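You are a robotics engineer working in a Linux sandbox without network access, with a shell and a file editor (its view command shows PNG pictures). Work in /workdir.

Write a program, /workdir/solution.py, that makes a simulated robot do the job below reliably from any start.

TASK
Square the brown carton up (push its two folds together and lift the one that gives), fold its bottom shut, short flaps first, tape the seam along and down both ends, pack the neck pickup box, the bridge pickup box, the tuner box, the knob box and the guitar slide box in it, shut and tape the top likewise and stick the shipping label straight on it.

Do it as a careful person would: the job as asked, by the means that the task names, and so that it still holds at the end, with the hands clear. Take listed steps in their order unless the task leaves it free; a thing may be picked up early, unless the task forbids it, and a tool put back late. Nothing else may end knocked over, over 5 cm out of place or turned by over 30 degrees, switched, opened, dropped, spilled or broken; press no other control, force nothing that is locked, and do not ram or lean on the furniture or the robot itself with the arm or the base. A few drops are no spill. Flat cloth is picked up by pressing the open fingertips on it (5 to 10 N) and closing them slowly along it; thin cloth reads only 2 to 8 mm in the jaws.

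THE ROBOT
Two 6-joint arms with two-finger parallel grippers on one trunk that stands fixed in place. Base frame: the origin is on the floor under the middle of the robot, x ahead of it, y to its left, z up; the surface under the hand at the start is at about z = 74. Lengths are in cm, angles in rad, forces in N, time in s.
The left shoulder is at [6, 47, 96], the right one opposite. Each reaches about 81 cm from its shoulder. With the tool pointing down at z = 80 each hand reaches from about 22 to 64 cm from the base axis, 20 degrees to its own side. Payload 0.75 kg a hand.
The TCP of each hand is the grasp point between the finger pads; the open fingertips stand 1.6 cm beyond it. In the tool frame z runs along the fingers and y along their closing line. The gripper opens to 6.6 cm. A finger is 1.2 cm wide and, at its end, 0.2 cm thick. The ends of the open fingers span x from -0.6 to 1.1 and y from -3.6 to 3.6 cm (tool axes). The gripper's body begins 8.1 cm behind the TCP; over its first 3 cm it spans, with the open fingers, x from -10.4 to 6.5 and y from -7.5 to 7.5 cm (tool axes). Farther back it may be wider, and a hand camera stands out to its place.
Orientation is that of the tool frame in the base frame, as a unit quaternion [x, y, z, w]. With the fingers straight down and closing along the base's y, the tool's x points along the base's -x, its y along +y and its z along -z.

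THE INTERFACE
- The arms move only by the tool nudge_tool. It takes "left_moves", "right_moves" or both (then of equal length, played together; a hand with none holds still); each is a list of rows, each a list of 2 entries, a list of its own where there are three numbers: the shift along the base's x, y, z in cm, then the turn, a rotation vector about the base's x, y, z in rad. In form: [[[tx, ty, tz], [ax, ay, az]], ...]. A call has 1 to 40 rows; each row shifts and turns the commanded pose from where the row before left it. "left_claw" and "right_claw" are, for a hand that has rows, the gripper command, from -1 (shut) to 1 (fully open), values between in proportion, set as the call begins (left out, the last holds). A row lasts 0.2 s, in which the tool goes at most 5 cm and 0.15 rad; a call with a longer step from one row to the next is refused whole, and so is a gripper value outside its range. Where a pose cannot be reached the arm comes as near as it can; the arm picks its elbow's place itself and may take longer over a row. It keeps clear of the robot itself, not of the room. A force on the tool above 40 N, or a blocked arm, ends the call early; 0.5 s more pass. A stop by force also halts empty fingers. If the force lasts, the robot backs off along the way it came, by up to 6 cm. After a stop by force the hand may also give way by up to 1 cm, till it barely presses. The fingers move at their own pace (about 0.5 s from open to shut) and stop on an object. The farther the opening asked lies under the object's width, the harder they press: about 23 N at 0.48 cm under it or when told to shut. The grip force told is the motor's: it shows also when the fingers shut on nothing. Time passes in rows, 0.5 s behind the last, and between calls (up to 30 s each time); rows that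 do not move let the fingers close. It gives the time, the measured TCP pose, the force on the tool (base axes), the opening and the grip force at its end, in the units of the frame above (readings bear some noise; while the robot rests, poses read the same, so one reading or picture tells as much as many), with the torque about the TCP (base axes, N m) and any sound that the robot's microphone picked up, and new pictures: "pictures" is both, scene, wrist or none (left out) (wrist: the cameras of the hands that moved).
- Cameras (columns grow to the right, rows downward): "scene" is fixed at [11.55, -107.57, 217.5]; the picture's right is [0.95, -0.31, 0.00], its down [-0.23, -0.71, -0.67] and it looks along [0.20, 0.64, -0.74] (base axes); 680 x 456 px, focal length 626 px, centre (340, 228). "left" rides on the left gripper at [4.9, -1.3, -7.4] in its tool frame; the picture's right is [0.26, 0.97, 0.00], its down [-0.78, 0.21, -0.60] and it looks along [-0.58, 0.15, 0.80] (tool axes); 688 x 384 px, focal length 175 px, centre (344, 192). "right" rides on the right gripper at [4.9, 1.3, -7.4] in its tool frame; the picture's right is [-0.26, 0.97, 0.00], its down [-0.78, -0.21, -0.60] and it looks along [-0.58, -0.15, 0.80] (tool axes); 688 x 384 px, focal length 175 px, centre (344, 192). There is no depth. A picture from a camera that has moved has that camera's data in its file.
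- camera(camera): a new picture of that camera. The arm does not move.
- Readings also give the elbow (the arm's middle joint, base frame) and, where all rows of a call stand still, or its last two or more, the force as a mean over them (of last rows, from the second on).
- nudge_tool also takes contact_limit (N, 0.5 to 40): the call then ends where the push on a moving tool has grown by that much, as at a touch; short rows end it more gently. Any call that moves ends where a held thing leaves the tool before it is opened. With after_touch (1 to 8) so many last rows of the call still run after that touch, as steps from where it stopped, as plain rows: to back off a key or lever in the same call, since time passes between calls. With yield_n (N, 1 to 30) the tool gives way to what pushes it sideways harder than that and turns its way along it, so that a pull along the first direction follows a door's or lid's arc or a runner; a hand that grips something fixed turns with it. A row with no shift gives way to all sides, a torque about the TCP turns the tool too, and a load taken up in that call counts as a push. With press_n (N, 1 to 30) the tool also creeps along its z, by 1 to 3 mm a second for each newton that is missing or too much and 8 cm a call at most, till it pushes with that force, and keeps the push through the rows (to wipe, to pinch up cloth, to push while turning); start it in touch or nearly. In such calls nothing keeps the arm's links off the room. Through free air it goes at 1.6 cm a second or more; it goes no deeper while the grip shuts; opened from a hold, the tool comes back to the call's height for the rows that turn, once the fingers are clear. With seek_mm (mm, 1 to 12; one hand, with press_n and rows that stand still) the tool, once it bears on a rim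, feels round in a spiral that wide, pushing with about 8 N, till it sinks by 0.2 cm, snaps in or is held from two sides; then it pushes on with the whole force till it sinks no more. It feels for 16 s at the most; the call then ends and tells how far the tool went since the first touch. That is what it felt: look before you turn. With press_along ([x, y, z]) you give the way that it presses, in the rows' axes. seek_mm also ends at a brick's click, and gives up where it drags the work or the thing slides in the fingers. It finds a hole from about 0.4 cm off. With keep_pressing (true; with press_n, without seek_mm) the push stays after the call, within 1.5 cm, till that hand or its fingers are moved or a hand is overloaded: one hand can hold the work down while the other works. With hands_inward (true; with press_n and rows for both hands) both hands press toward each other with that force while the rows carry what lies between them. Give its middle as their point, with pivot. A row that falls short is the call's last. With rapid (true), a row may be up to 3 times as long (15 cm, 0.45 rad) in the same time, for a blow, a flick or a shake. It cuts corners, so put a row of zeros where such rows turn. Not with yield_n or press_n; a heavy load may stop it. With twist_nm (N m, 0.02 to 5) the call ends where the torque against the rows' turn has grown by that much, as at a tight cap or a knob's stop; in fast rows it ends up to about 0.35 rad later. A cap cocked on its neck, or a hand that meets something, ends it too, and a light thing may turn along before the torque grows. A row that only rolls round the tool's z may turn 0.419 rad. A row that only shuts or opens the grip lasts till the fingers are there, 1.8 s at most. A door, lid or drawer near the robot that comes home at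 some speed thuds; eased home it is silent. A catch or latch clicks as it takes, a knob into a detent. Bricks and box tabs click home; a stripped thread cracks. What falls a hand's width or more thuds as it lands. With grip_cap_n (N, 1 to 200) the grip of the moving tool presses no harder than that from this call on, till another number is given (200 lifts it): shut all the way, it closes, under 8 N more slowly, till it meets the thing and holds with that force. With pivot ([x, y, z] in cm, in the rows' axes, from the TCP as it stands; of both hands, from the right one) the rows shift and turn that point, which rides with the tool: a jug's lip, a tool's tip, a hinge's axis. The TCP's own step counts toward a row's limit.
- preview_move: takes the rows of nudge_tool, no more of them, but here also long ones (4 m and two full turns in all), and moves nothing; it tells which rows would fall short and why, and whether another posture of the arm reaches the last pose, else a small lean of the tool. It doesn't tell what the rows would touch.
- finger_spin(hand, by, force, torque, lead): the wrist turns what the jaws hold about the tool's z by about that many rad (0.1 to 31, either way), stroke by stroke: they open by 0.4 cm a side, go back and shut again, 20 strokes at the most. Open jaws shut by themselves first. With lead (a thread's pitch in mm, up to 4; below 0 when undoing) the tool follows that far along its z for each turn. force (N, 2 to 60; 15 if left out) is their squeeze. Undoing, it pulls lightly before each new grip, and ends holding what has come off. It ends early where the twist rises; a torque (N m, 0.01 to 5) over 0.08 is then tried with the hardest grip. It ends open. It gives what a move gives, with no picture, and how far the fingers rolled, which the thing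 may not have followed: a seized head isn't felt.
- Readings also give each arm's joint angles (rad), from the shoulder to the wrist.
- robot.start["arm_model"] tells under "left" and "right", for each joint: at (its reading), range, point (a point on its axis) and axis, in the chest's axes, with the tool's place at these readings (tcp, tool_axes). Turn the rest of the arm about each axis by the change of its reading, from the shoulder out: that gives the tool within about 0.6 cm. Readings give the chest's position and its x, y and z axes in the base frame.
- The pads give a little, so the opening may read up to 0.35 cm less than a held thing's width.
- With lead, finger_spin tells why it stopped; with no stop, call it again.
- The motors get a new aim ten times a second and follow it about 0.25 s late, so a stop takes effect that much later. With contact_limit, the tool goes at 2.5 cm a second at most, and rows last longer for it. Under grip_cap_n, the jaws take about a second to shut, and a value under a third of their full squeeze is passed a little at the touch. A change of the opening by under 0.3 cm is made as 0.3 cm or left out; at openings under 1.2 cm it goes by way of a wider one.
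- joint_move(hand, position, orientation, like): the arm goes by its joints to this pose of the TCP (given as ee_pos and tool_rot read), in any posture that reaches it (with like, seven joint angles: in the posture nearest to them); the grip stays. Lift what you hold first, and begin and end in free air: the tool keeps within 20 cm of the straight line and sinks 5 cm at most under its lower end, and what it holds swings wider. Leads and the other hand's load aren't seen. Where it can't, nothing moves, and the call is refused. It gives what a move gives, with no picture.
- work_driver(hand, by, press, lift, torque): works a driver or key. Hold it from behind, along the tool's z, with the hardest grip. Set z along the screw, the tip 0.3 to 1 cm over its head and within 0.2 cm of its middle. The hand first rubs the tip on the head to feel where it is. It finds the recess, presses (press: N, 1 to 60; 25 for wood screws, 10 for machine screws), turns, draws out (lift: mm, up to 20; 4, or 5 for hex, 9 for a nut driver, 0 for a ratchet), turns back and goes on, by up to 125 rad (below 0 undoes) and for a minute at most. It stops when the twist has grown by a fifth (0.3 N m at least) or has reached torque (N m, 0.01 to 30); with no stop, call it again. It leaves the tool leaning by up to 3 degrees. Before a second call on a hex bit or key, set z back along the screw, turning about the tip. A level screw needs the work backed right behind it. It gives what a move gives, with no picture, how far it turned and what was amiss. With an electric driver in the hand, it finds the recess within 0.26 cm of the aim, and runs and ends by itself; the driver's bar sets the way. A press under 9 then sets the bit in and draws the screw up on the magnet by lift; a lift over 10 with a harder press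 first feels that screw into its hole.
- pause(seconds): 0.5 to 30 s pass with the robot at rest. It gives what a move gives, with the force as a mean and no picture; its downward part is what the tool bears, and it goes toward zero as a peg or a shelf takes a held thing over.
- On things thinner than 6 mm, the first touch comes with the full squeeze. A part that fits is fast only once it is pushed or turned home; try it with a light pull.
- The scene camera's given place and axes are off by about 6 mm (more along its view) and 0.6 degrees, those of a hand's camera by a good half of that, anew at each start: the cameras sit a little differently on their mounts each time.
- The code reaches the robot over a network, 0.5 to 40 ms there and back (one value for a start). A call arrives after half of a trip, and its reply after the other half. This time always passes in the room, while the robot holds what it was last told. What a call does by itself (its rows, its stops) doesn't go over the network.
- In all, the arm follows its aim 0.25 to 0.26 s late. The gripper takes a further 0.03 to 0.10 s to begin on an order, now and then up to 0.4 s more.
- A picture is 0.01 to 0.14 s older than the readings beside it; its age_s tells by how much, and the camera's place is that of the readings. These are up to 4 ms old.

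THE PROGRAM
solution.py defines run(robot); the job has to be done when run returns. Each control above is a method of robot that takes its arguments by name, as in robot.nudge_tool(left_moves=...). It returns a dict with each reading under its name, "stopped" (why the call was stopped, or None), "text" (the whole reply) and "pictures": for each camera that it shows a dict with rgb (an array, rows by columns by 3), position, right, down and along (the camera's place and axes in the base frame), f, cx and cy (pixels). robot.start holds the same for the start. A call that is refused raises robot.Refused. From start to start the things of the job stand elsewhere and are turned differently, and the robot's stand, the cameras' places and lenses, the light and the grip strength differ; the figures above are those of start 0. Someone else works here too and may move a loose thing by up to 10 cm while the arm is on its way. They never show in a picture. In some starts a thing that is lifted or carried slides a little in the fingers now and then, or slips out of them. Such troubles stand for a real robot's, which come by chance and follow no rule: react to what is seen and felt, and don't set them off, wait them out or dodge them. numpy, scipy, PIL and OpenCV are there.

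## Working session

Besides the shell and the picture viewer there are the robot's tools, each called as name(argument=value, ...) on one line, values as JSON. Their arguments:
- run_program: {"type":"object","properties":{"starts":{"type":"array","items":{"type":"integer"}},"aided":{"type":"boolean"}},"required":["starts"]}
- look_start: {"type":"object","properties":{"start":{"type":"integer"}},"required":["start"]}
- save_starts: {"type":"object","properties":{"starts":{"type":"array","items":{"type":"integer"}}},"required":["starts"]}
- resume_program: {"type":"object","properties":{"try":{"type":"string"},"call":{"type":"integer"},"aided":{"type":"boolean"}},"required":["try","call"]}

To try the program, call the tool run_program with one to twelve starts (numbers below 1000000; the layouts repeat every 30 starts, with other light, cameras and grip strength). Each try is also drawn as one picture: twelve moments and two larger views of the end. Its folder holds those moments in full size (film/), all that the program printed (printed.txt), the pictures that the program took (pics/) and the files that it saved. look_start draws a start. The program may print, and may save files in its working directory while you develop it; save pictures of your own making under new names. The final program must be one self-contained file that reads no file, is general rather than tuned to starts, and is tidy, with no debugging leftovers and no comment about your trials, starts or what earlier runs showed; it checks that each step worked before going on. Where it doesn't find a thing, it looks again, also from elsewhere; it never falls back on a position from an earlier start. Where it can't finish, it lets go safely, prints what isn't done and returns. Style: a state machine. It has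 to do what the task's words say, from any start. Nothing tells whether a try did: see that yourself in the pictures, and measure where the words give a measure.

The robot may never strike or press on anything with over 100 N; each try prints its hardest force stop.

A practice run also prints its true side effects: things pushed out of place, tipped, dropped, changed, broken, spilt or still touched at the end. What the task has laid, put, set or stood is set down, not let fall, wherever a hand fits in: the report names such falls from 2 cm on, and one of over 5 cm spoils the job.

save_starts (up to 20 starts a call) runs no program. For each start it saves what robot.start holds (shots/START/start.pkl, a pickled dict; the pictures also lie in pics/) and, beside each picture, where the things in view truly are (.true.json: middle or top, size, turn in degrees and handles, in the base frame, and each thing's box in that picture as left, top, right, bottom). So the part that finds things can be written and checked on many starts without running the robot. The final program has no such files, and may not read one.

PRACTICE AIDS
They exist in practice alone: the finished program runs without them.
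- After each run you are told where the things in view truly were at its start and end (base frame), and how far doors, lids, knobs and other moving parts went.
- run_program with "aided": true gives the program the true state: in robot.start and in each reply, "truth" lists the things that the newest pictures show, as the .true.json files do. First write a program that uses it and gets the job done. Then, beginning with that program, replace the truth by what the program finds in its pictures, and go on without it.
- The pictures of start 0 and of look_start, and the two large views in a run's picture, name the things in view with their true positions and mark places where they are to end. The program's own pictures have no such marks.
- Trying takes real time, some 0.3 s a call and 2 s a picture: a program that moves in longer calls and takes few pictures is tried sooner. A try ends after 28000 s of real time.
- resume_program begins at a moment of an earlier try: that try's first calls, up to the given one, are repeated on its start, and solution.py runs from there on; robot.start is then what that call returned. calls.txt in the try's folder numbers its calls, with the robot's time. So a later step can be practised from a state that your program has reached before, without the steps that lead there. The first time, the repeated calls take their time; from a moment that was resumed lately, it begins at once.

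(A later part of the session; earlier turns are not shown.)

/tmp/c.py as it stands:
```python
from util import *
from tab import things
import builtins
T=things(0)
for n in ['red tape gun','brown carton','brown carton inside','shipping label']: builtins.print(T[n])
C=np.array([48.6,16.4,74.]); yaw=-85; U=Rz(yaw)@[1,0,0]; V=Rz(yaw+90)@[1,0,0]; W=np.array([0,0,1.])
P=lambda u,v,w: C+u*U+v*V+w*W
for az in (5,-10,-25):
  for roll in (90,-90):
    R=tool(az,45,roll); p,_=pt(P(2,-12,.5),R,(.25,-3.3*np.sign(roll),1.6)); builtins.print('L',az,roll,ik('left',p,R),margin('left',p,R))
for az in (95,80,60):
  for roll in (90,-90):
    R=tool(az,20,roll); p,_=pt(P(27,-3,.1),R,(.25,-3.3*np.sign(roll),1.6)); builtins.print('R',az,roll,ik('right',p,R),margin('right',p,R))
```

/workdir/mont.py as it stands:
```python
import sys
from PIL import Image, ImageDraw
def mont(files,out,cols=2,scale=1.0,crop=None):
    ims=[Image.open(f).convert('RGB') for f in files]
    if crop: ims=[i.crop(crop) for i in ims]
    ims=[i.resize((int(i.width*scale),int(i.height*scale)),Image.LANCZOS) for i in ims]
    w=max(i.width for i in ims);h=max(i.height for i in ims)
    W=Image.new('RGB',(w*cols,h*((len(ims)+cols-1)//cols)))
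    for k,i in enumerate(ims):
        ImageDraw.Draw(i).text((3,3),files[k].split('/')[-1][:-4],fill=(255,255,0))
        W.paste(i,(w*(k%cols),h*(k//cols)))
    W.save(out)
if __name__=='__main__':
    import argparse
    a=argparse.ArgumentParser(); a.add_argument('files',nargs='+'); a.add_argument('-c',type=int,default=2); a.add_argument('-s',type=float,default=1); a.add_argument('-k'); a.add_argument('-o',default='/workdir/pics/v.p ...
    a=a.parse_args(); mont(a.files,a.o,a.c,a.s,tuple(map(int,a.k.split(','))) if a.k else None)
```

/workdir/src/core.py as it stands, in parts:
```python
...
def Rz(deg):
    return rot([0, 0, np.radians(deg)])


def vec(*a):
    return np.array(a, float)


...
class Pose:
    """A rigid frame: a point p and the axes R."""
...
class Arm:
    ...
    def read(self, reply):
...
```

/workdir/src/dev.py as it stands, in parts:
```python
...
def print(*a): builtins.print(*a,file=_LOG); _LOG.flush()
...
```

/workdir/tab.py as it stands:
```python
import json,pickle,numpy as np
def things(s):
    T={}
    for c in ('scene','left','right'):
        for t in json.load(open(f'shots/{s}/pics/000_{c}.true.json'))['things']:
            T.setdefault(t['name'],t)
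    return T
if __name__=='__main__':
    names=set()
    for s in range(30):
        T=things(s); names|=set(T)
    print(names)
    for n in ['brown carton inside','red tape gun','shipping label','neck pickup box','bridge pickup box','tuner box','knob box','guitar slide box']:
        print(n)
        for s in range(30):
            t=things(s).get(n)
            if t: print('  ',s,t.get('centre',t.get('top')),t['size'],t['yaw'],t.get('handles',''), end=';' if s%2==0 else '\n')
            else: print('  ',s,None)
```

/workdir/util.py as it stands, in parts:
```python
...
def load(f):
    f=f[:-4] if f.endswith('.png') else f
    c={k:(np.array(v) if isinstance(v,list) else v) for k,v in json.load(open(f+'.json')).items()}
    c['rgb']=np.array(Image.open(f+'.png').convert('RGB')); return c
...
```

```bash
cd /workdir; cat > v.sh <<'EOF'
#!/bin/bash
# v.sh RUN START [from-regex] [n]
cut -c1-230 /workdir/runs/$1_start$2/log.txt | grep -v 'stops so' | sed -n "/${3:-=====}/,\$p" | head -${4:-60} | sed 's/ bbf=9.//; s/ fbf=9.//; s/ v \[[-0. ]*1\. *\]//; s/  */ /g; s/\[ /[/g; s/\(\.[0-9][0-9]\)[0-9]*/\1/g'
EOF
chmod +x v.sh; for s in 3 6 8 12 16; do echo "#### $s"; ./v.sh 108 $s '===== c' 26; done; echo '### 29'; ./v.sh 108 29 '===== carry' 50
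```

```text
#### 3
===== clear 30.9
===== carry 30.9
floors 0.38 0.11
 l tip [-18.47 1.48 0.49] F [-8. 11. 2.] w 6.61
 r tip [19.84 0.61 0.47] F [-7. -11. 2.] w 6.61
 l tip [-19.01 1.79 1.74] F [-12. 11. 2.] w 6.61
 r tip [19.37 0.54 2.02] F [12. 1. -7.] w 6.61
carry [5.5 -8.41 0. ] -77.0 left over [0.72 -0.1 0. ] -92.0
===== open 54.8
anchor r tip [5.81 3.03 1.7 ] F [-4. -4. 11.] w 0.0
floor -0.02
ready l tip [2.53 -13.98 0.53] F [3. -11. -7.] w 0.0
in l tip [3.13 -12.88 0.52] F [-8. 11. 5.] w 0.0
slid l tip [3.31 -12.7 0.28] F [-12. 14. 11.] w 0.0
pin l tip [3.4 -12.62 0.26] F [-13. 16. 15.] w 0.0
rest 0.28 t 75.6 bw=178 lw=2 ([51.8, 1.9, 74.2], -91.0, 0)
45 t 89.6 bw=137 lw=43 
top t 97.6 bw=45 rw=135 ([52.8, 2.1, 74.2], -90.0, 0)
rest t 102.6 bw=94 rw=86 ([52.8, 2.1, 74.2], -90.0, 0)
top t 109.2 bw=45 rw=135 ([52.9, 2.3, 74.2], -89.0, 0)
rest t 114.1 bw=89 rw=91 ([52.9, 2.3, 74.2], -89.0, 0)
free t 115.8 bw=89 lw=91 rw=91 ([52.9, 2.3, 74.2], -89.0, 0)
===== stand 115.8
BOX t 115.8 [52.94 2.39 82.38] u [0.01 -1. 0. ] v [1. 0.01 0. ] bw=89 lw=91 rw=91
 l tip [1.8 10.98 8.93] F [2. -6. -1.] w 0.23
 r tip [2. -11.35 8.8 ] F [2. 5. -1.] w 0.23
#### 6
===== clear 30.8
grasp 0.98 (8, 0.0, 0)
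got r tip [41.75 -28.76 75.26] F [0. -1. 6.] w 2.93
relocate guitar slide box 1.03 [42. -38.92 75.5 ] 12.65
===== carry 56.4
STOP stopped in row 25 (left hand): the force on the tool passed its limit at 40 N (the reading
FAIL carry stopped in row 25 (left hand): the force on the tool passed its limit at 40 N (the readings are from after the stop); the commanded pose is now the measured one
===== carry 63.4
floors 1.50 0.19
 l tip [-18.86 0.16 1.17] F [12. -2. -6.] w 6.61
 r tip [18.07 0.1 0.36] F [-6. -11. 2.] w 6.61
 l tip [-18.86 0.35 2.49] F [-10. 6. 3.] w 6.61
 r tip [18.12 0.05 2.11] F [-8. -4. 2.] w 6.61
carry [3.24 -24.18 0. ] -109.99 left over [-2.94 25.58 0. ] -109.99
===== carry 87.1
STOP stopped in row 17 (left hand): the force on the tool passed its limit at 40 N (the reading
FAIL carry stopped in row 17 (left hand): the force on the tool passed its limit at 40 N (the readings are from after the stop); the commanded pose is now the measured one
===== open 92.4
FAILED Failed('the right hand cannot reach [51. 20. 78.]')
#### 8
===== clear 29.1
===== carry 29.1
floors 0.07 0.32
 l tip [-19.3 0.96 0.2 ] F [-7. 13. 2.] w 6.59
 r tip [18.88 0.5 0.35] F [-5. -13. 2.] w 6.59
 l tip [-19.28 1.19 1.62] F [-12. 10. 1.] w 6.59
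 r tip [19.11 0.45 1.84] F [-9. -6. 2.] w 6.59
carry [17.82 -12.11 0. ] -92.99 left over [0.12 0. 0. ] -92.0
===== open 54.9
anchor r tip [5.65 3.08 2.07] F [-8. -8. 12.] w 0.0
floor 0.20
ready l tip [2.49 -13.95 0.53] F [2. -5. -6.] w 0.0
in l tip [2.67 -12.71 0.84] F [-8. 13. 5.] w 0.0
slid l tip [2.96 -12.5 0.55] F [-9. 13. 7.] w 0.0
pin l tip [3.09 -12.42 0.49] F [-13. 19. 16.] w 0.0
rest 0.28 t 77.0 bw=178 lw=2 ([51.2, 2.0, 74.2], -91.0, 0)
45 t 91.0 bw=135 lw=45 ([51.8, 2.0, 74.2], -90.0, 0)
top t 99.0 bw=45 lw=135 rw=135 ([51.9, 2.1, 74.2], -89.0, 0)
rest t 104.0 bw=94 lw=86 rw=86 ([52.0, 2.1, 74.2], -89.0, 0)
top t 110.5 bw=45 rw=135 ([52.1, 2.2, 74.2], -89.0, 0)
rest t 115.5 bw=89 lw=91 rw=91 ([52.1, 2.2, 74.2], -89.0, 0)
free t 117.0 bw=91 lw=89 rw=89 ([49.1, 3.0, 76.6], -88.0, 10)
===== stand 117.0
BOX t 117.0 [50.56 2.61 84.72] u [0.03 -1. -0.03] v [0.98 0.03 -0.17] bw=91 lw=89 rw=89
 l tip [2.35 10.95 8.76] F [0. 2. -4.] w 0.0
 r tip [1.77 -11.06 8.78] F [-1. -6. 4.] w 0.0
#### 12
===== clear 28.6
grasp 0.35 (8, 0.0, 0)
got r tip [57.49 -33.54 75.47] F [-11. -3. 3.] w 3.04
relocate guitar slide box 0.42 [58. -37.21 75.5 ] -179.33
===== carry 51.3
floors 0.16 -0.21
 l tip [-20.45 0.52 0.2 ] F [-13. 12. 11.] w 6.6
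 r tip [18.74 0.68 -0.21] F [-12. -13. 2.] w 6.6
 l tip [-19.24 1.79 1.76] F [-2. 6. -3.] w 6.6
 r tip [19.89 0.63 1.24] F [9. -2. -6.] w 6.6
carry [-0.54 -16.34 0. ] -100.0 left over [0.3 -0.5 0. ] -89.99
===== open 76.7
anchor r tip [5.55 3.23 1.03] F [-8. -7. 13.] w 0.0
floor 0.14
ready l tip [2.5 -14.07 0.64] F [4. -12. -8.] w 0.0
in l tip [2.45 -11.89 0.71] F [-4. 8. 4.] w 0.0
slid l tip [2.75 -11.32 0.45] F [-8. 15. 12.] w 0.0
pin l tip [2.77 -11.28 0.43] F [-9. 15. 16.] w 0.0
rest 0.29 t 97.5 bw=178 lw=2 rw=2 ([50.9, 1.6, 74.2], -90.0, 0)
45 t 111.7 bw=178 fbf=2 lw=2 
FAILED AssertionError()
#### 16
===== clear 29.5
grasp 16.48 (20, -2.35, 24)
got l tip [65.13 10.81 75.86] F [6. -4. 11.] w 5.86
relocate bridge pickup box 4.03 [36. 37.33 75.8 ] -17.86
STOP stopped in row 1 (left hand): the held thing left the tool; the commanded pose is now the 
FAILED Failed('stopped in row 1 (left hand): the held thing left the tool; the commanded pose is now the measured one')
### 29
===== carry 29.1
floors 0.14 -0.23
 l tip [-19. 0.9 0.2] F [-9. 7. 5.] w 6.6
 r tip [19.42 0.71 -0.24] F [-9. -10. 3.] w 6.6
 l tip [-19.11 1.05 1.55] F [-10. 10. 1.] w 6.6
 r tip [19.11 0.24 1.25] F [11. 0. -7.] w 6.6
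carry [1.7 -12. 0. ] -89.99 left over [0.06 0. 0. ] -91.0
===== open 51.8
anchor r tip [6.02 3.09 1.23] F [-7. -8. 11.] w 0.0
floor 0.22
ready l tip [2.64 -13.95 1.05] F [-3. 10. 4.] w 0.0
in l tip [2.91 -13.17 0.49] F [-11. 15. 10.] w 0.0
slid l tip [2.98 -13.12 0.5 ] F [-8. 8. 6.] w 0.0
pin l tip [3.04 -13.04 0.48] F [-10. 11. 15.] w 0.0
rest 0.26 t 73.8 bw=178 lw=2 rw=2 ([50.9, 2.1, 74.2], -90.0, 0)
45 t 87.6 bw=141 lw=39 
top t 95.6 bw=45 rw=135 ([51.5, 2.3, 74.2], -88.0, 0)
rest t 100.5 bw=95 rw=85 ([51.5, 2.3, 74.2], -88.0, 0)
top t 107.1 bw=45 rw=135 ([51.6, 2.3, 74.2], -88.0, 0)
rest t 112.0 bw=89 rw=91 ([51.6, 2.3, 74.2], -88.0, 0)
free t 113.6 bw=90 rw=90 ([51.6, 2.3, 74.2], -88.0, 0)
===== stand 113.6
BOX t 113.6 [51.57 2.38 82.37] u [0.04 -1. 0. ] v [1. 0.04 -0. ] bw=90 lw=90 rw=90
 l tip [1.88 10. 9.18] F [-1. 0. 3.] w 0.24
 r tip [1.92 -9.89 9.45] F [-2. 1. 2.] w 0.25
BOX t 123.8 [50.93 1.49 82.4 ] u [0.03 -1. -0. ] v [1. 0.03 0. ] bw=90 lw=90 rw=90
BOX t 126.0 [50.59 1.75 90.52] u [0.03 -1. 0. ] v [1. 0.03 -0.01] bw=91 lw=89 rw=89
BOX t 132.0 [41.74 -0.03 90.27] u [0.02 -1. 0.03] v [-0.04 -0.03 -1. ] bw=93 lbf=-20 lw=87 rbf=-27 rw=87
BOX t 133.4 [41.67 0.12 88.16] u [0.02 -1. 0.04] v [-0.04 -0.04 -1. ] bw=94 lbf=-21 lw=86 rbf=-31 rw=86
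BOX t 134.5 [44.75 0.4 87.13] u [0.04 -1. -0. ] bw=93 lbf=-7 lw=87 rbf=-11 rw=87
BOX t 136.0 [44.75 0.4 87.13] u [0.04 -1. -0. ] bw=93 lbf=-7 lw=87 rbf=-11 rw=87
===== tuck 136.0
BOX t 136.0 [44.75 0.4 87.13] u [0.04 -1. -0. ] bw=93 lbf=-7 lw=87 rbf=-11 rw=87
prod l [0.04 12.03 10.19] [-7. 6. 0.] 1 w0.0 r [0.18 -12.21 10.15] [-8. -6. 0.] 1 w0.0
BOX t 141.7 [44.75 0.4 87.13] u [0.04 -1. -0. ] bw=93 lbf=-4 lw=87 rbf=-6 rw=87
prod l [0.44 10.89 10.23] [-8. 8. 1.] 1 w0.0 r [0.41 -11.09 10.11] [-10. -7. -1.] 1 w0.0
BOX t 142.6 [44.58 0.32 87.13] u [0.05 -1. -0. ] bw=93 lbf=7 lw=87 rbf=4 rw=87
prod l [0.8 9.78 9.97] [-7. 8. 1.] 1 w0.0 r [0.73 -9.89 9.83] [-8. -10. 1.] 1 w0.0
BOX t 143.6 [43.25 -0.24 87.14] u [0.13 -0.99 0. ] v [-0.01 -0. -1. ] bw=101 lbf=12 lw=79 rbf=16 rw=79
prod l [0.63 8.02 9.39] [-6. 6. 2.] 1 w0.0 r [0.26 -7.9 9. ] [-8. -7. -0.] 1 w0.0
BOX t 144.5 [42.65 1.05 87.1 ] u [0.2 -0.98 0. ] v [0.03 0. -1. ] bbf=-7 bw=134 fbf=-4 lbf=8 lw=46 rbf=11 rw=46
prod l [0.74 6.76 7.79] [-1. 7. 14.] 1 w0.0 r [0.22 -6.64 6.64] [1. -1. 4.] 0 w0.0
BOX t 145.9 [44.16 1.02 87.09] u [0.23 -0.97 -0. ] v [0.03 0.01 -1. ] bbf=-4 bw=148 fbf=-3 lbf=5 lw=32 rbf=6 rw=32
prod l [0.88 7.02 5. ] [-3. 10. 22.] 2 w0.0 r [0.01 -6.97 2.94] [1. -0. 3.] 1 w0.0
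BOX t 147.4 [44.4 0.78 87.16] u [0.27 -0.96 0. ] v [0.02 0. -1. ] bw=147 lbf=2 lw=33 rbf=2 rw=33
 NEAR l.rail-bbf 0.4 l.rail-lbf 0.2 r.rail-fbf 0.4 r.rail-rbf -0.1
up l [0.11 13.95 9.03] [10. -5. -3.] 0 w0.0 r [0.05 -7.02 2.8 ] [-1. -1. 3.] 1 w0.0
fork l [-9.48 6.58 6.59] [-10. 12. 26.] 5 w6.5 r [0.44 -8. 3.7 ] [9. 5. -3.] 1 w0.0
fork l [-8.33 6.72 5.29] [-12. 10. 13.] 3 w3.9 r [0.41 -7.97 3.71] [9. 4. -3.] 1 w0.0
30 l [-6.16 7.8 5.64] [-5. 8. 10.] 3 w2.9 r [1.02 -8.7 3.68] [12. 3. -2.] 2 w0.0
```

```bash
cd /workdir; cat > idx.py <<'EOF'
"""idx.py RUN START t0 t1 [cam]: pictures of a run by time"""
import sys,pickle,glob
def records(d):
    D=pickle.load(open(d+'/data.pkl','rb')); F=sorted(glob.glob(d+'/pics/*.png'),key=lambda f:int(f.split('/')[-1].split('_')[0]))[3:]
    for r,f in zip(D,F): r['file']=f
    return D
if __name__=='__main__':
    a=sys.argv
    for r in records(f'runs/{a[1]}_start{a[2]}'):
        if float(a[3])<=r['time']<=float(a[4]) and (len(a)<6 or r['cam']==a[5]): print(r['file'],r['time'],r['where'][:1])
EOF
python3 idx.py 108 12 90 112 left;python3 idx.py 108 3 70 77 left; python3 idx.py 108 29 120 127; sed -n '/120\./,/126\./p' runs/108_start29/calls.txt | cut -c1-200 | head; grep -n -A12 '===== stand' runs/108_start3/log.txt | cut -c1-170
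```

```text
runs/108_start12/pics/098_left.png 98.5 ['open_tube:453']
runs/108_start12/pics/109_left.png 111.7 ['open_tube:465']
runs/108_start12/pics/112_left.png 111.7 []
runs/108_start3/pics/073_left.png 76.7 ['open_tube:453']
runs/108_start29/pics/112_scene.png 123.8 ['stand_up:593']
runs/108_start29/pics/114_scene.png 126.0 ['stand_up:596']
runs/108_start29/pics/115_left.png 126.0 ['stand_up:596']
runs/108_start29/pics/116_right.png 126.0 ['stand_up:596']
94 120.2 s nudge_tool
95 121.9 s nudge_tool
96 123.8 s nudge_tool
97 123.8 s camera
98 126.0 s nudge_tool
25:===== stand 115.8
26-BOX t 115.8 [52.94  2.39 82.38] u [ 0.01 -1.    0.  ] v [1.   0.01 0.  ] bw=89 lw=91 rw=91
27- l tip [ 1.8  10.98  8.93] F [ 2. -6. -1.] w 0.23
28- r tip [  2.   -11.35   8.8 ] F [ 2.  5. -1.] w 0.23
29-BOX t 127.3 [52.87  2.52 82.4 ] u [ 0.01 -1.    0.  ] v [ 1.    0.01 -0.  ] bw=90 lw=90 rw=90
30-BOX t 129.4 [52.76  2.65 90.74] u [ 0.01 -1.   -0.01] v [ 1.    0.01 -0.  ] bw=90 lw=90 rw=90
31-BOX t 135.4 [41.63 -0.17 89.22] u [-0.01 -1.    0.01] v [-0.02 -0.01 -1.  ] bw=88 lbf=-22 lw=92 rbf=-23 rw=92
32-BOX t 136.8 [41.26 -0.03 87.32] u [-0.01 -1.    0.  ] v [-0.02 -0.   -1.  ] bw=88 lbf=-24 lw=92 rbf=-24 rw=92
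33-BOX t 137.9 [41.15  0.09 87.12] u [-0.01 -1.    0.  ] v [-0. -0. -1.] bw=90 lbf=-8 lw=90 rbf=-9 rw=90
34-BOX t 139.5 [41.15  0.09 87.12] u [-0.01 -1.    0.  ] v [-0. -0. -1.] bw=90 lbf=-8 lw=90 rbf=-9 rw=90
35-===== tuck 139.5
36-BOX t 139.5 [41.15  0.09 87.12] u [-0.01 -1.    0.  ] v [-0. -0. -1.] bw=90 lbf=-8 lw=90 rbf=-9 rw=90
37-prod l [ 0.05 12.15 10.05] [-7.  6. -0.] 1 w0.0 r [  0.32 -12.26   9.94] [-7. -7. -0.] 1 w0.0
```

```bash
cd /workdir; python3 mont.py runs/108_start12/pics/098_left.png runs/108_start3/pics/073_left.png runs/108_start29/pics/115_left.png runs/108_start29/pics/116_right.png; grep -A10 '^prod' runs/108_start3/log.txt | cut -c1-150 | head -13
```

```text
prod l [ 0.05 12.15 10.05] [-7.  6. -0.] 1 w0.0 r [  0.32 -12.26   9.94] [-7. -7. -0.] 1 w0.0
BOX t 145.2 [41.15  0.09 87.12] u [-0.01 -1.    0.  ] v [-0. -0. -1.] bw=90 lbf=-6 lw=90 rbf=-5 rw=90
prod l [ 0.34 11.17 10.19] [-7.  8.  0.] 1 w0.0 r [  0.68 -11.35   9.88] [-7. -8. -1.] 1 w0.0
BOX t 146.2 [41.15  0.09 87.12] u [-0.01 -1.    0.  ] v [-0. -0. -1.] bw=90 lbf=4 lw=90 rbf=5 rw=90
prod l [ 0.86 10.    9.87] [-6.  8.  1.] 2 w0.0 r [  1.04 -10.2    9.78] [ -7. -10.   1.] 2 w0.0
BOX t 147.1 [41.15  0.09 87.12] u [-0.01 -1.    0.  ] v [-0. -0. -1.] bw=90 lbf=16 lw=90 rbf=17 rw=90
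prod l [1.03 8.77 9.21] [-6. 10.  2.] 2 w0.0 r [ 1.16 -8.73  9.18] [ -7. -10.   1.] 2 w0.0
BOX t 148.1 [41.14  0.09 87.12] u [-0.01 -1.    0.  ] v [ 0. -0. -1.] bw=90 lbf=30 lw=90 rbf=33 rw=90
prod l [0.69 6.78 7.35] [3. 2. 9.] 1 w0.0 r [ 0.86 -6.89  7.19] [ 3. -2.  8.] 1 w0.0
BOX t 149.4 [40.8   0.1  87.12] u [-0.02 -1.    0.  ] v [-0. -0. -1.] bw=90 lbf=62 lw=90 rbf=65 rw=90
prod l [-0.01  6.61  3.43] [ 2. -3.  6.] 0 w0.0 r [ 0.13 -6.64  3.32] [2. 2. 6.] 0 w0.0
BOX t 151.1 [40.95  0.09 87.12] u [-0.01 -1.    0.  ] v [-0. -0. -1.] bw=90 lbf=117 lw=90 rbf=117 rw=90
   NEAR l.rail-fbf 0.7 l.rail-bbf 0.3 r.rail-fbf 0.8 r.rail-bbf 0.2
```

View /workdir/pics/v.png

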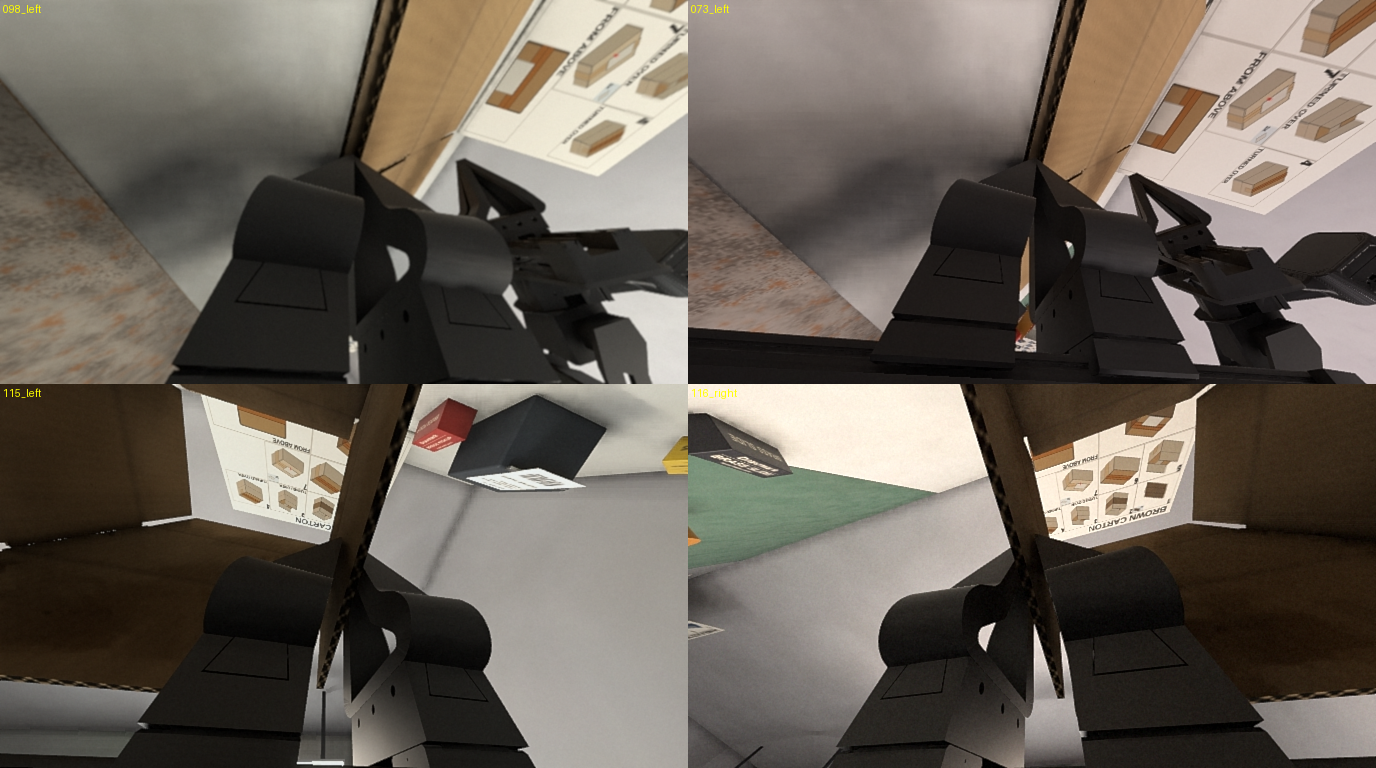

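```bash
cd /workdir; python3 - <<'EOF'
from idx import records
D=records('runs/108_start12')
r=[r for r in D if r['file'].endswith('098_left.png')][0]
for t in r['truth'][:6]: print(t)
print(r['pic']); print(len(D))
import json
print(json.load(open('shots/12/pics/000_left.true.json'))['things'][0])
print({k:v for k,v in json.load(open('shots/12/pics/000_left.true.json')).items() if k!='things'})
import pickle
st=pickle.load(open('shots/12/start.pkl','rb')); print(st['arm_model']['left'])
EOF
cat c.py | head -30
```

```text
{'name': 'neck pickup box', 'centre': [37.3, 36.0, 75.8], 'size': [8.5, 5.0, 3.6], 'yaw': 102.0, 'tilt': 0, 'foot_top_z': [74.0, 77.6]}
{'name': 'brown carton inside', 'top': [46.5, 1.5, 82.4], 'size': [20.8, 14.8], 'yaw': -90.0}
{'name': 'bridge pickup box', 'centre': [48.6, 43.7, 75.8], 'size': [8.5, 5.0, 3.6], 'yaw': -38.0, 'tilt': 0, 'foot_top_z': [74.0, 77.6]}
{'name': 'tuner box', 'centre': [47.7, 57.3, 75.7], 'size': [9.0, 5.2, 3.4], 'yaw': 120.0, 'tilt': 0, 'foot_top_z': [74.0, 77.4]}
{'name': 'knob box', 'centre': [58.5, 57.6, 75.3], 'size': [5.5, 5.0, 2.6], 'yaw': 130.0, 'tilt': 0, 'foot_top_z': [74.0, 76.6]}
{'name': 'guitar slide box', 'centre': [57.7, -37.0, 75.5], 'size': [7.2, 3.0, 3.0], 'yaw': 179.0, 'tilt': 0, 'foot_top_z': [74.0, 77.0]}
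{'position': array([31.97,  3.24, 79.54]), 'right': array([0.6407, 0.2596, 0.7225]), 'down': array([-0.3095, -0.7738,  0.5527]), 'along': array([ 0.7026, -0.5778, -0.4154]), 'f': 175.4, 'cx': 344.0, 'cy': 192.0, 'age_s': 0.108}
48
{'name': 'neck pickup box', 'centre': [37.3, 36.0, 75.8], 'size': [8.5, 5.0, 3.6], 'yaw': 102.0, 'tilt': 0, 'foot_top_z': [74.0, 77.6], 'box': [322, 92, 370, 125]}
{'time_s': 0.0}
{'at': [0.39916, -0.16598, 0.0, 1.79036, -0.00122, 1.53205, 0.39759], 'range': [[-3.05433, 3.05433], [-1.81514, 1.22173], [0.0, 0.0], [0.03491, 3.10669], [-3.05433, 3.05433], [-1.8326, 2.19911], [-3.05433, 3.05433]], 'point': [[6.0, 47.0, -4.8], [6.0, 47.0, 0.0], [6.0, 47.0, 0.0], [6.84, 46.64, 30.57], [25.25, 38.88, 29.5], [34.45, 35.0, 28.97], [34.31, 35.07, 18.49]], 'axis': [[0.0, 0.0, -1.0], [0.3887, 0.9214, 0.0], [0.0, 0.0, 0.0], [0.3887, 0.9214, 0.0], [-0.92, 0.3881, 0.0535], [0.3887, 0.9213, 0.0012], [0.0131, -0.0068, 0.9999]], 'slides': [False, False, False, False, False, False, False], 'tcp': [34.19, 35.14, 8.99], 'tool_axes': [[-0.9999, 0.0008, 0.0123], [0.0008, 1.0, 0.0068], [-0.0123, 0.0068, -0.9999]]}
exec(open('kin.py').read())
np.set_printoptions(precision=2,suppress=True)
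SIDE={'left':1,'right':-1}
def astride(hand, side, angle, y=8., r=5.5,tilt=60,roll=0):
    s = SIDE[hand]
    return Pose((side * 8.15, s * y, 5.05), Ry(-side * angle)) @ place((0, 0, r), tool(-90 * s, tilt,roll))
F=Pose((42,0,87.1))
for side in (-1,1):
  for tilt in (30,40,48,60,75):
    for roll in (0,180):
        Q=follow('left',[F@astride('left',side,a,tilt=tilt,roll=roll) for a in (0,20,40,60,80)],n=4)
        print(side,tilt,roll,None if Q is None else (round(qmargin(Q),2),Q[[0,7,11,15],3:].round(1).tolist()))
```

```bash
cd /workdir; cat > st1.py <<'EOF'
import numpy as np,pickle,cv2
from tab import things
exec(open('src/core.py').read())
np.set_printoptions(precision=2,suppress=True,linewidth=170)
def proj(c,P):
    d=np.asarray(P,float)-c['position']; z=d@c['along']
    return np.stack([c['cx']+c['f']*(d@c['right'])/z,c['cy']+c['f']*(d@c['down'])/z],-1),z
def samp(c,P):
    uv,z=proj(c,P); h,w=c['rgb'].shape[:2]; ok=(z>0)&(uv[:,0]>0)&(uv[:,0]<w-1)&(uv[:,1]>0)&(uv[:,1]<h-1)
    uv=uv[ok].astype(int); return np.log(c['rgb'][uv[:,1],uv[:,0]]+4.)
G=lambda lo,hi,n:np.stack(np.meshgrid(*[np.linspace(a,b,n) for a,b in zip(lo,hi)]),-1).reshape(-1,3)
S={}
for s in range(30):
    st=pickle.load(open(f'shots/{s}/start.pkl','rb')); T=things(s)
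    for cam,c in st['pictures'].items():
        c={k:np.array(v) for k,v in c.items()}
        L=samp(c,G((33,-40,74),(66,58,74),30)); y=L.mean(1); W=np.median(L[y>np.percentile(y,65)],0)
        S.setdefault(('white',cam=='scene'),[]).append([W[0]-W[1],W[2]-W[1],np.exp(W.mean())])
        for n,t in T.items():
            if n.endswith('box') or n in('brown carton back wall','shipping label'):
                P=Pose(t['centre'],Rz(t['yaw'])); sz=np.array(t['size'])*.45 if 'size' in t else vec(4,4,.1)
                L=samp(c,P(G(-sz,sz,7)))-W
                if len(L)<300: continue
                f=np.stack([L[:,0]-L[:,1],L[:,2]-L[:,1],L.mean(1)],1)
                S.setdefault((n,cam=='scene'),[]).append(np.median(f,0))
for k,v in sorted(S.items()):
    v=np.array(v); print(k,len(v),*[np.percentile(v[:,i],[10,30,50,70,90]) for i in range(3)])
EOF
python3 st1.py; python3 idx.py 106 21 0 700 | awk '{print $3}' | sort | uniq -c | sort -k2 | tr '\n' ' '
```

```text
      6 ['carry_flat:417']       6 ['carry_flat:429']       5 ['clear_bench:906']       3 ['flip:683']       1 ['flip:694']       2 ['flip:697']       3 ['gather:930']       1 ['gather:939']       1 ['gather:940']       1 ['let_go:584']       1 ['let_go:585']       3 ['open_tube:432']       3 ['open_tube:443']       4 ['open_tube:450']       2 ['open_tube:453']       2 ['open_tube:454']       6 ['open_tube:455']       1 ['open_tube:458']      36 ['pack:914']      17 ['pack:918']       5 ['pack:922']       5 ['pack:923']      20 ['pack:927']      39 ['seal:985']       3 ['seal:986']       9 ['see_flat:503']       2 ['see_gun:511']       6 ['shift:673']       1 ['shift:677']       3 ['splay:814']       3 ['splay:818']       1 ['splay:821']       3 ['splay:822']       1 ['splay:827']       3 ['splay:828']       3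 ['stand_up:571']       1 ['stand_up:575']       3 ['stand_up:578']       1 ['stand_up:579']       1 ['stand_up:580']       2 ['take_gun:400']       2 ['take_gun:402']       6 ['tuck:615']       2 ['tuck:628']       6 ['tuck:630']       6 ['tuck:637']       2 ['tuck:639']       6 ['tuck:642']       2 ['tuck:647']       2 ['tuck:648']       3 [] Traceback (most recent call last):
  File "/workdir/st1.py", line 21, in <module>
    P=Pose(t['centre'],Rz(t['yaw'])); sz=np.array(t['size'])*.45 if 'size' in t else vec(4,4,.1)
                          ~^^^^^^^
KeyError: 'yaw'
```

```bash
cd /workdir; sed -i "s/Rz(t\['yaw'\])); sz/Rz(t.get('yaw',0))); sz/" st1.py; python3 st1.py; python3 - <<'EOF'
from idx import records
from mont import mont
D=records('runs/106_start21')
want=['stand_up:571','tuck:615','shift:673','flip:683','gather:930']
F=[]
for w in want:
    F+=[r['file'] for r in D if r['where'][:1]==[w]][:3]
mont(F,'pics/v.png',3,.62)
EOF
```

```text
('bridge pickup box', False) 54 [-0.02  0.06  0.46  0.62  0.71] [-0.08 -0.07 -0.06 -0.03  0.03] [-1.67 -0.86 -0.71 -0.6  -0.34]
('bridge pickup box', True) 30 [0.01 0.47 0.66 0.7  0.77] [-0.08 -0.07 -0.07 -0.05  0.01] [-1.32 -0.96 -0.92 -0.89 -0.85]
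('brown carton back wall', False) 53 [0.15 0.19 0.2  0.2  0.21] [-0.32 -0.31 -0.31 -0.3  -0.3 ] [-0.5  -0.45 -0.41 -0.36 -0.33]
('brown carton back wall', True) 27 [0.19 0.19 0.2  0.21 0.21] [-0.32 -0.31 -0.3  -0.3  -0.3 ] [-0.59 -0.53 -0.51 -0.47 -0.43]
('guitar slide box', False) 29 [-0.05 -0.    0.01  0.03  0.05] [-0.04 -0.02 -0.01  0.    0.02] [-1.88 -1.75 -1.62 -1.53 -1.03]
('guitar slide box', True) 30 [0.   0.01 0.01 0.01 0.03] [-0.02 -0.01 -0.01 -0.    0.  ] [-0.91 -0.83 -0.74 -0.58 -0.4 ]
('knob box', False) 44 [-0.01  0.03  0.14  0.17  0.17] [-0.97 -0.86 -0.58 -0.05  0.03] [-1.6  -1.24 -0.48 -0.39 -0.31]
('knob box', True) 30 [0.01 0.14 0.17 0.17 0.18] [-0.94 -0.86 -0.81 -0.57  0.02] [-0.83 -0.7  -0.61 -0.53 -0.45]
('neck pickup box', False) 50 [-0.38 -0.22 -0.15 -0.11 -0.08] [0.07 0.13 0.18 0.24 0.33] [-0.79 -0.62 -0.46 -0.29 -0.12]
('neck pickup box', True) 30 [-0.37 -0.31 -0.26 -0.16 -0.01] [0.03 0.18 0.26 0.3  0.34] [-1.21 -0.93 -0.85 -0.76 -0.64]
('shipping label', False) 56 [-0.05 -0.02 -0.01 -0.01  0.  ] [0.01 0.01 0.02 0.03 0.05] [-1.68 -1.53  0.03  0.13  0.26]
('shipping label', True) 30 [-0.04 -0.02 -0.01 -0.01  0.  ] [0.01 0.02 0.03 0.03 0.05] [-1.09 -0.18  0.    0.08  0.16]
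('tuner box', False) 35 [-0.37 -0.31 -0.25 -0.23 -0.16] [-0.24 -0.21 -0.2  -0.17 -0.14] [-0.92 -0.78 -0.66 -0.59 -0.45]
('tuner box', True) 30 [-0.47 -0.39 -0.3  -0.18 -0.02] [-0.28 -0.25 -0.22 -0.14  0.01] [-1.44 -1.09 -1.04 -0.96 -0.86]
('white', False) 60 [0.01 0.03 0.04 0.06 0.08] [-0.09 -0.07 -0.06 -0.04 -0.03] [163.16 181.1  194.25 210.03 238.89]
('white', True) 30 [0.01 0.03 0.05 0.06 0.08] [-0.1  -0.08 -0.06 -0.05 -0.03] [188.86 202.43 211.24 219.33 234.36]
```

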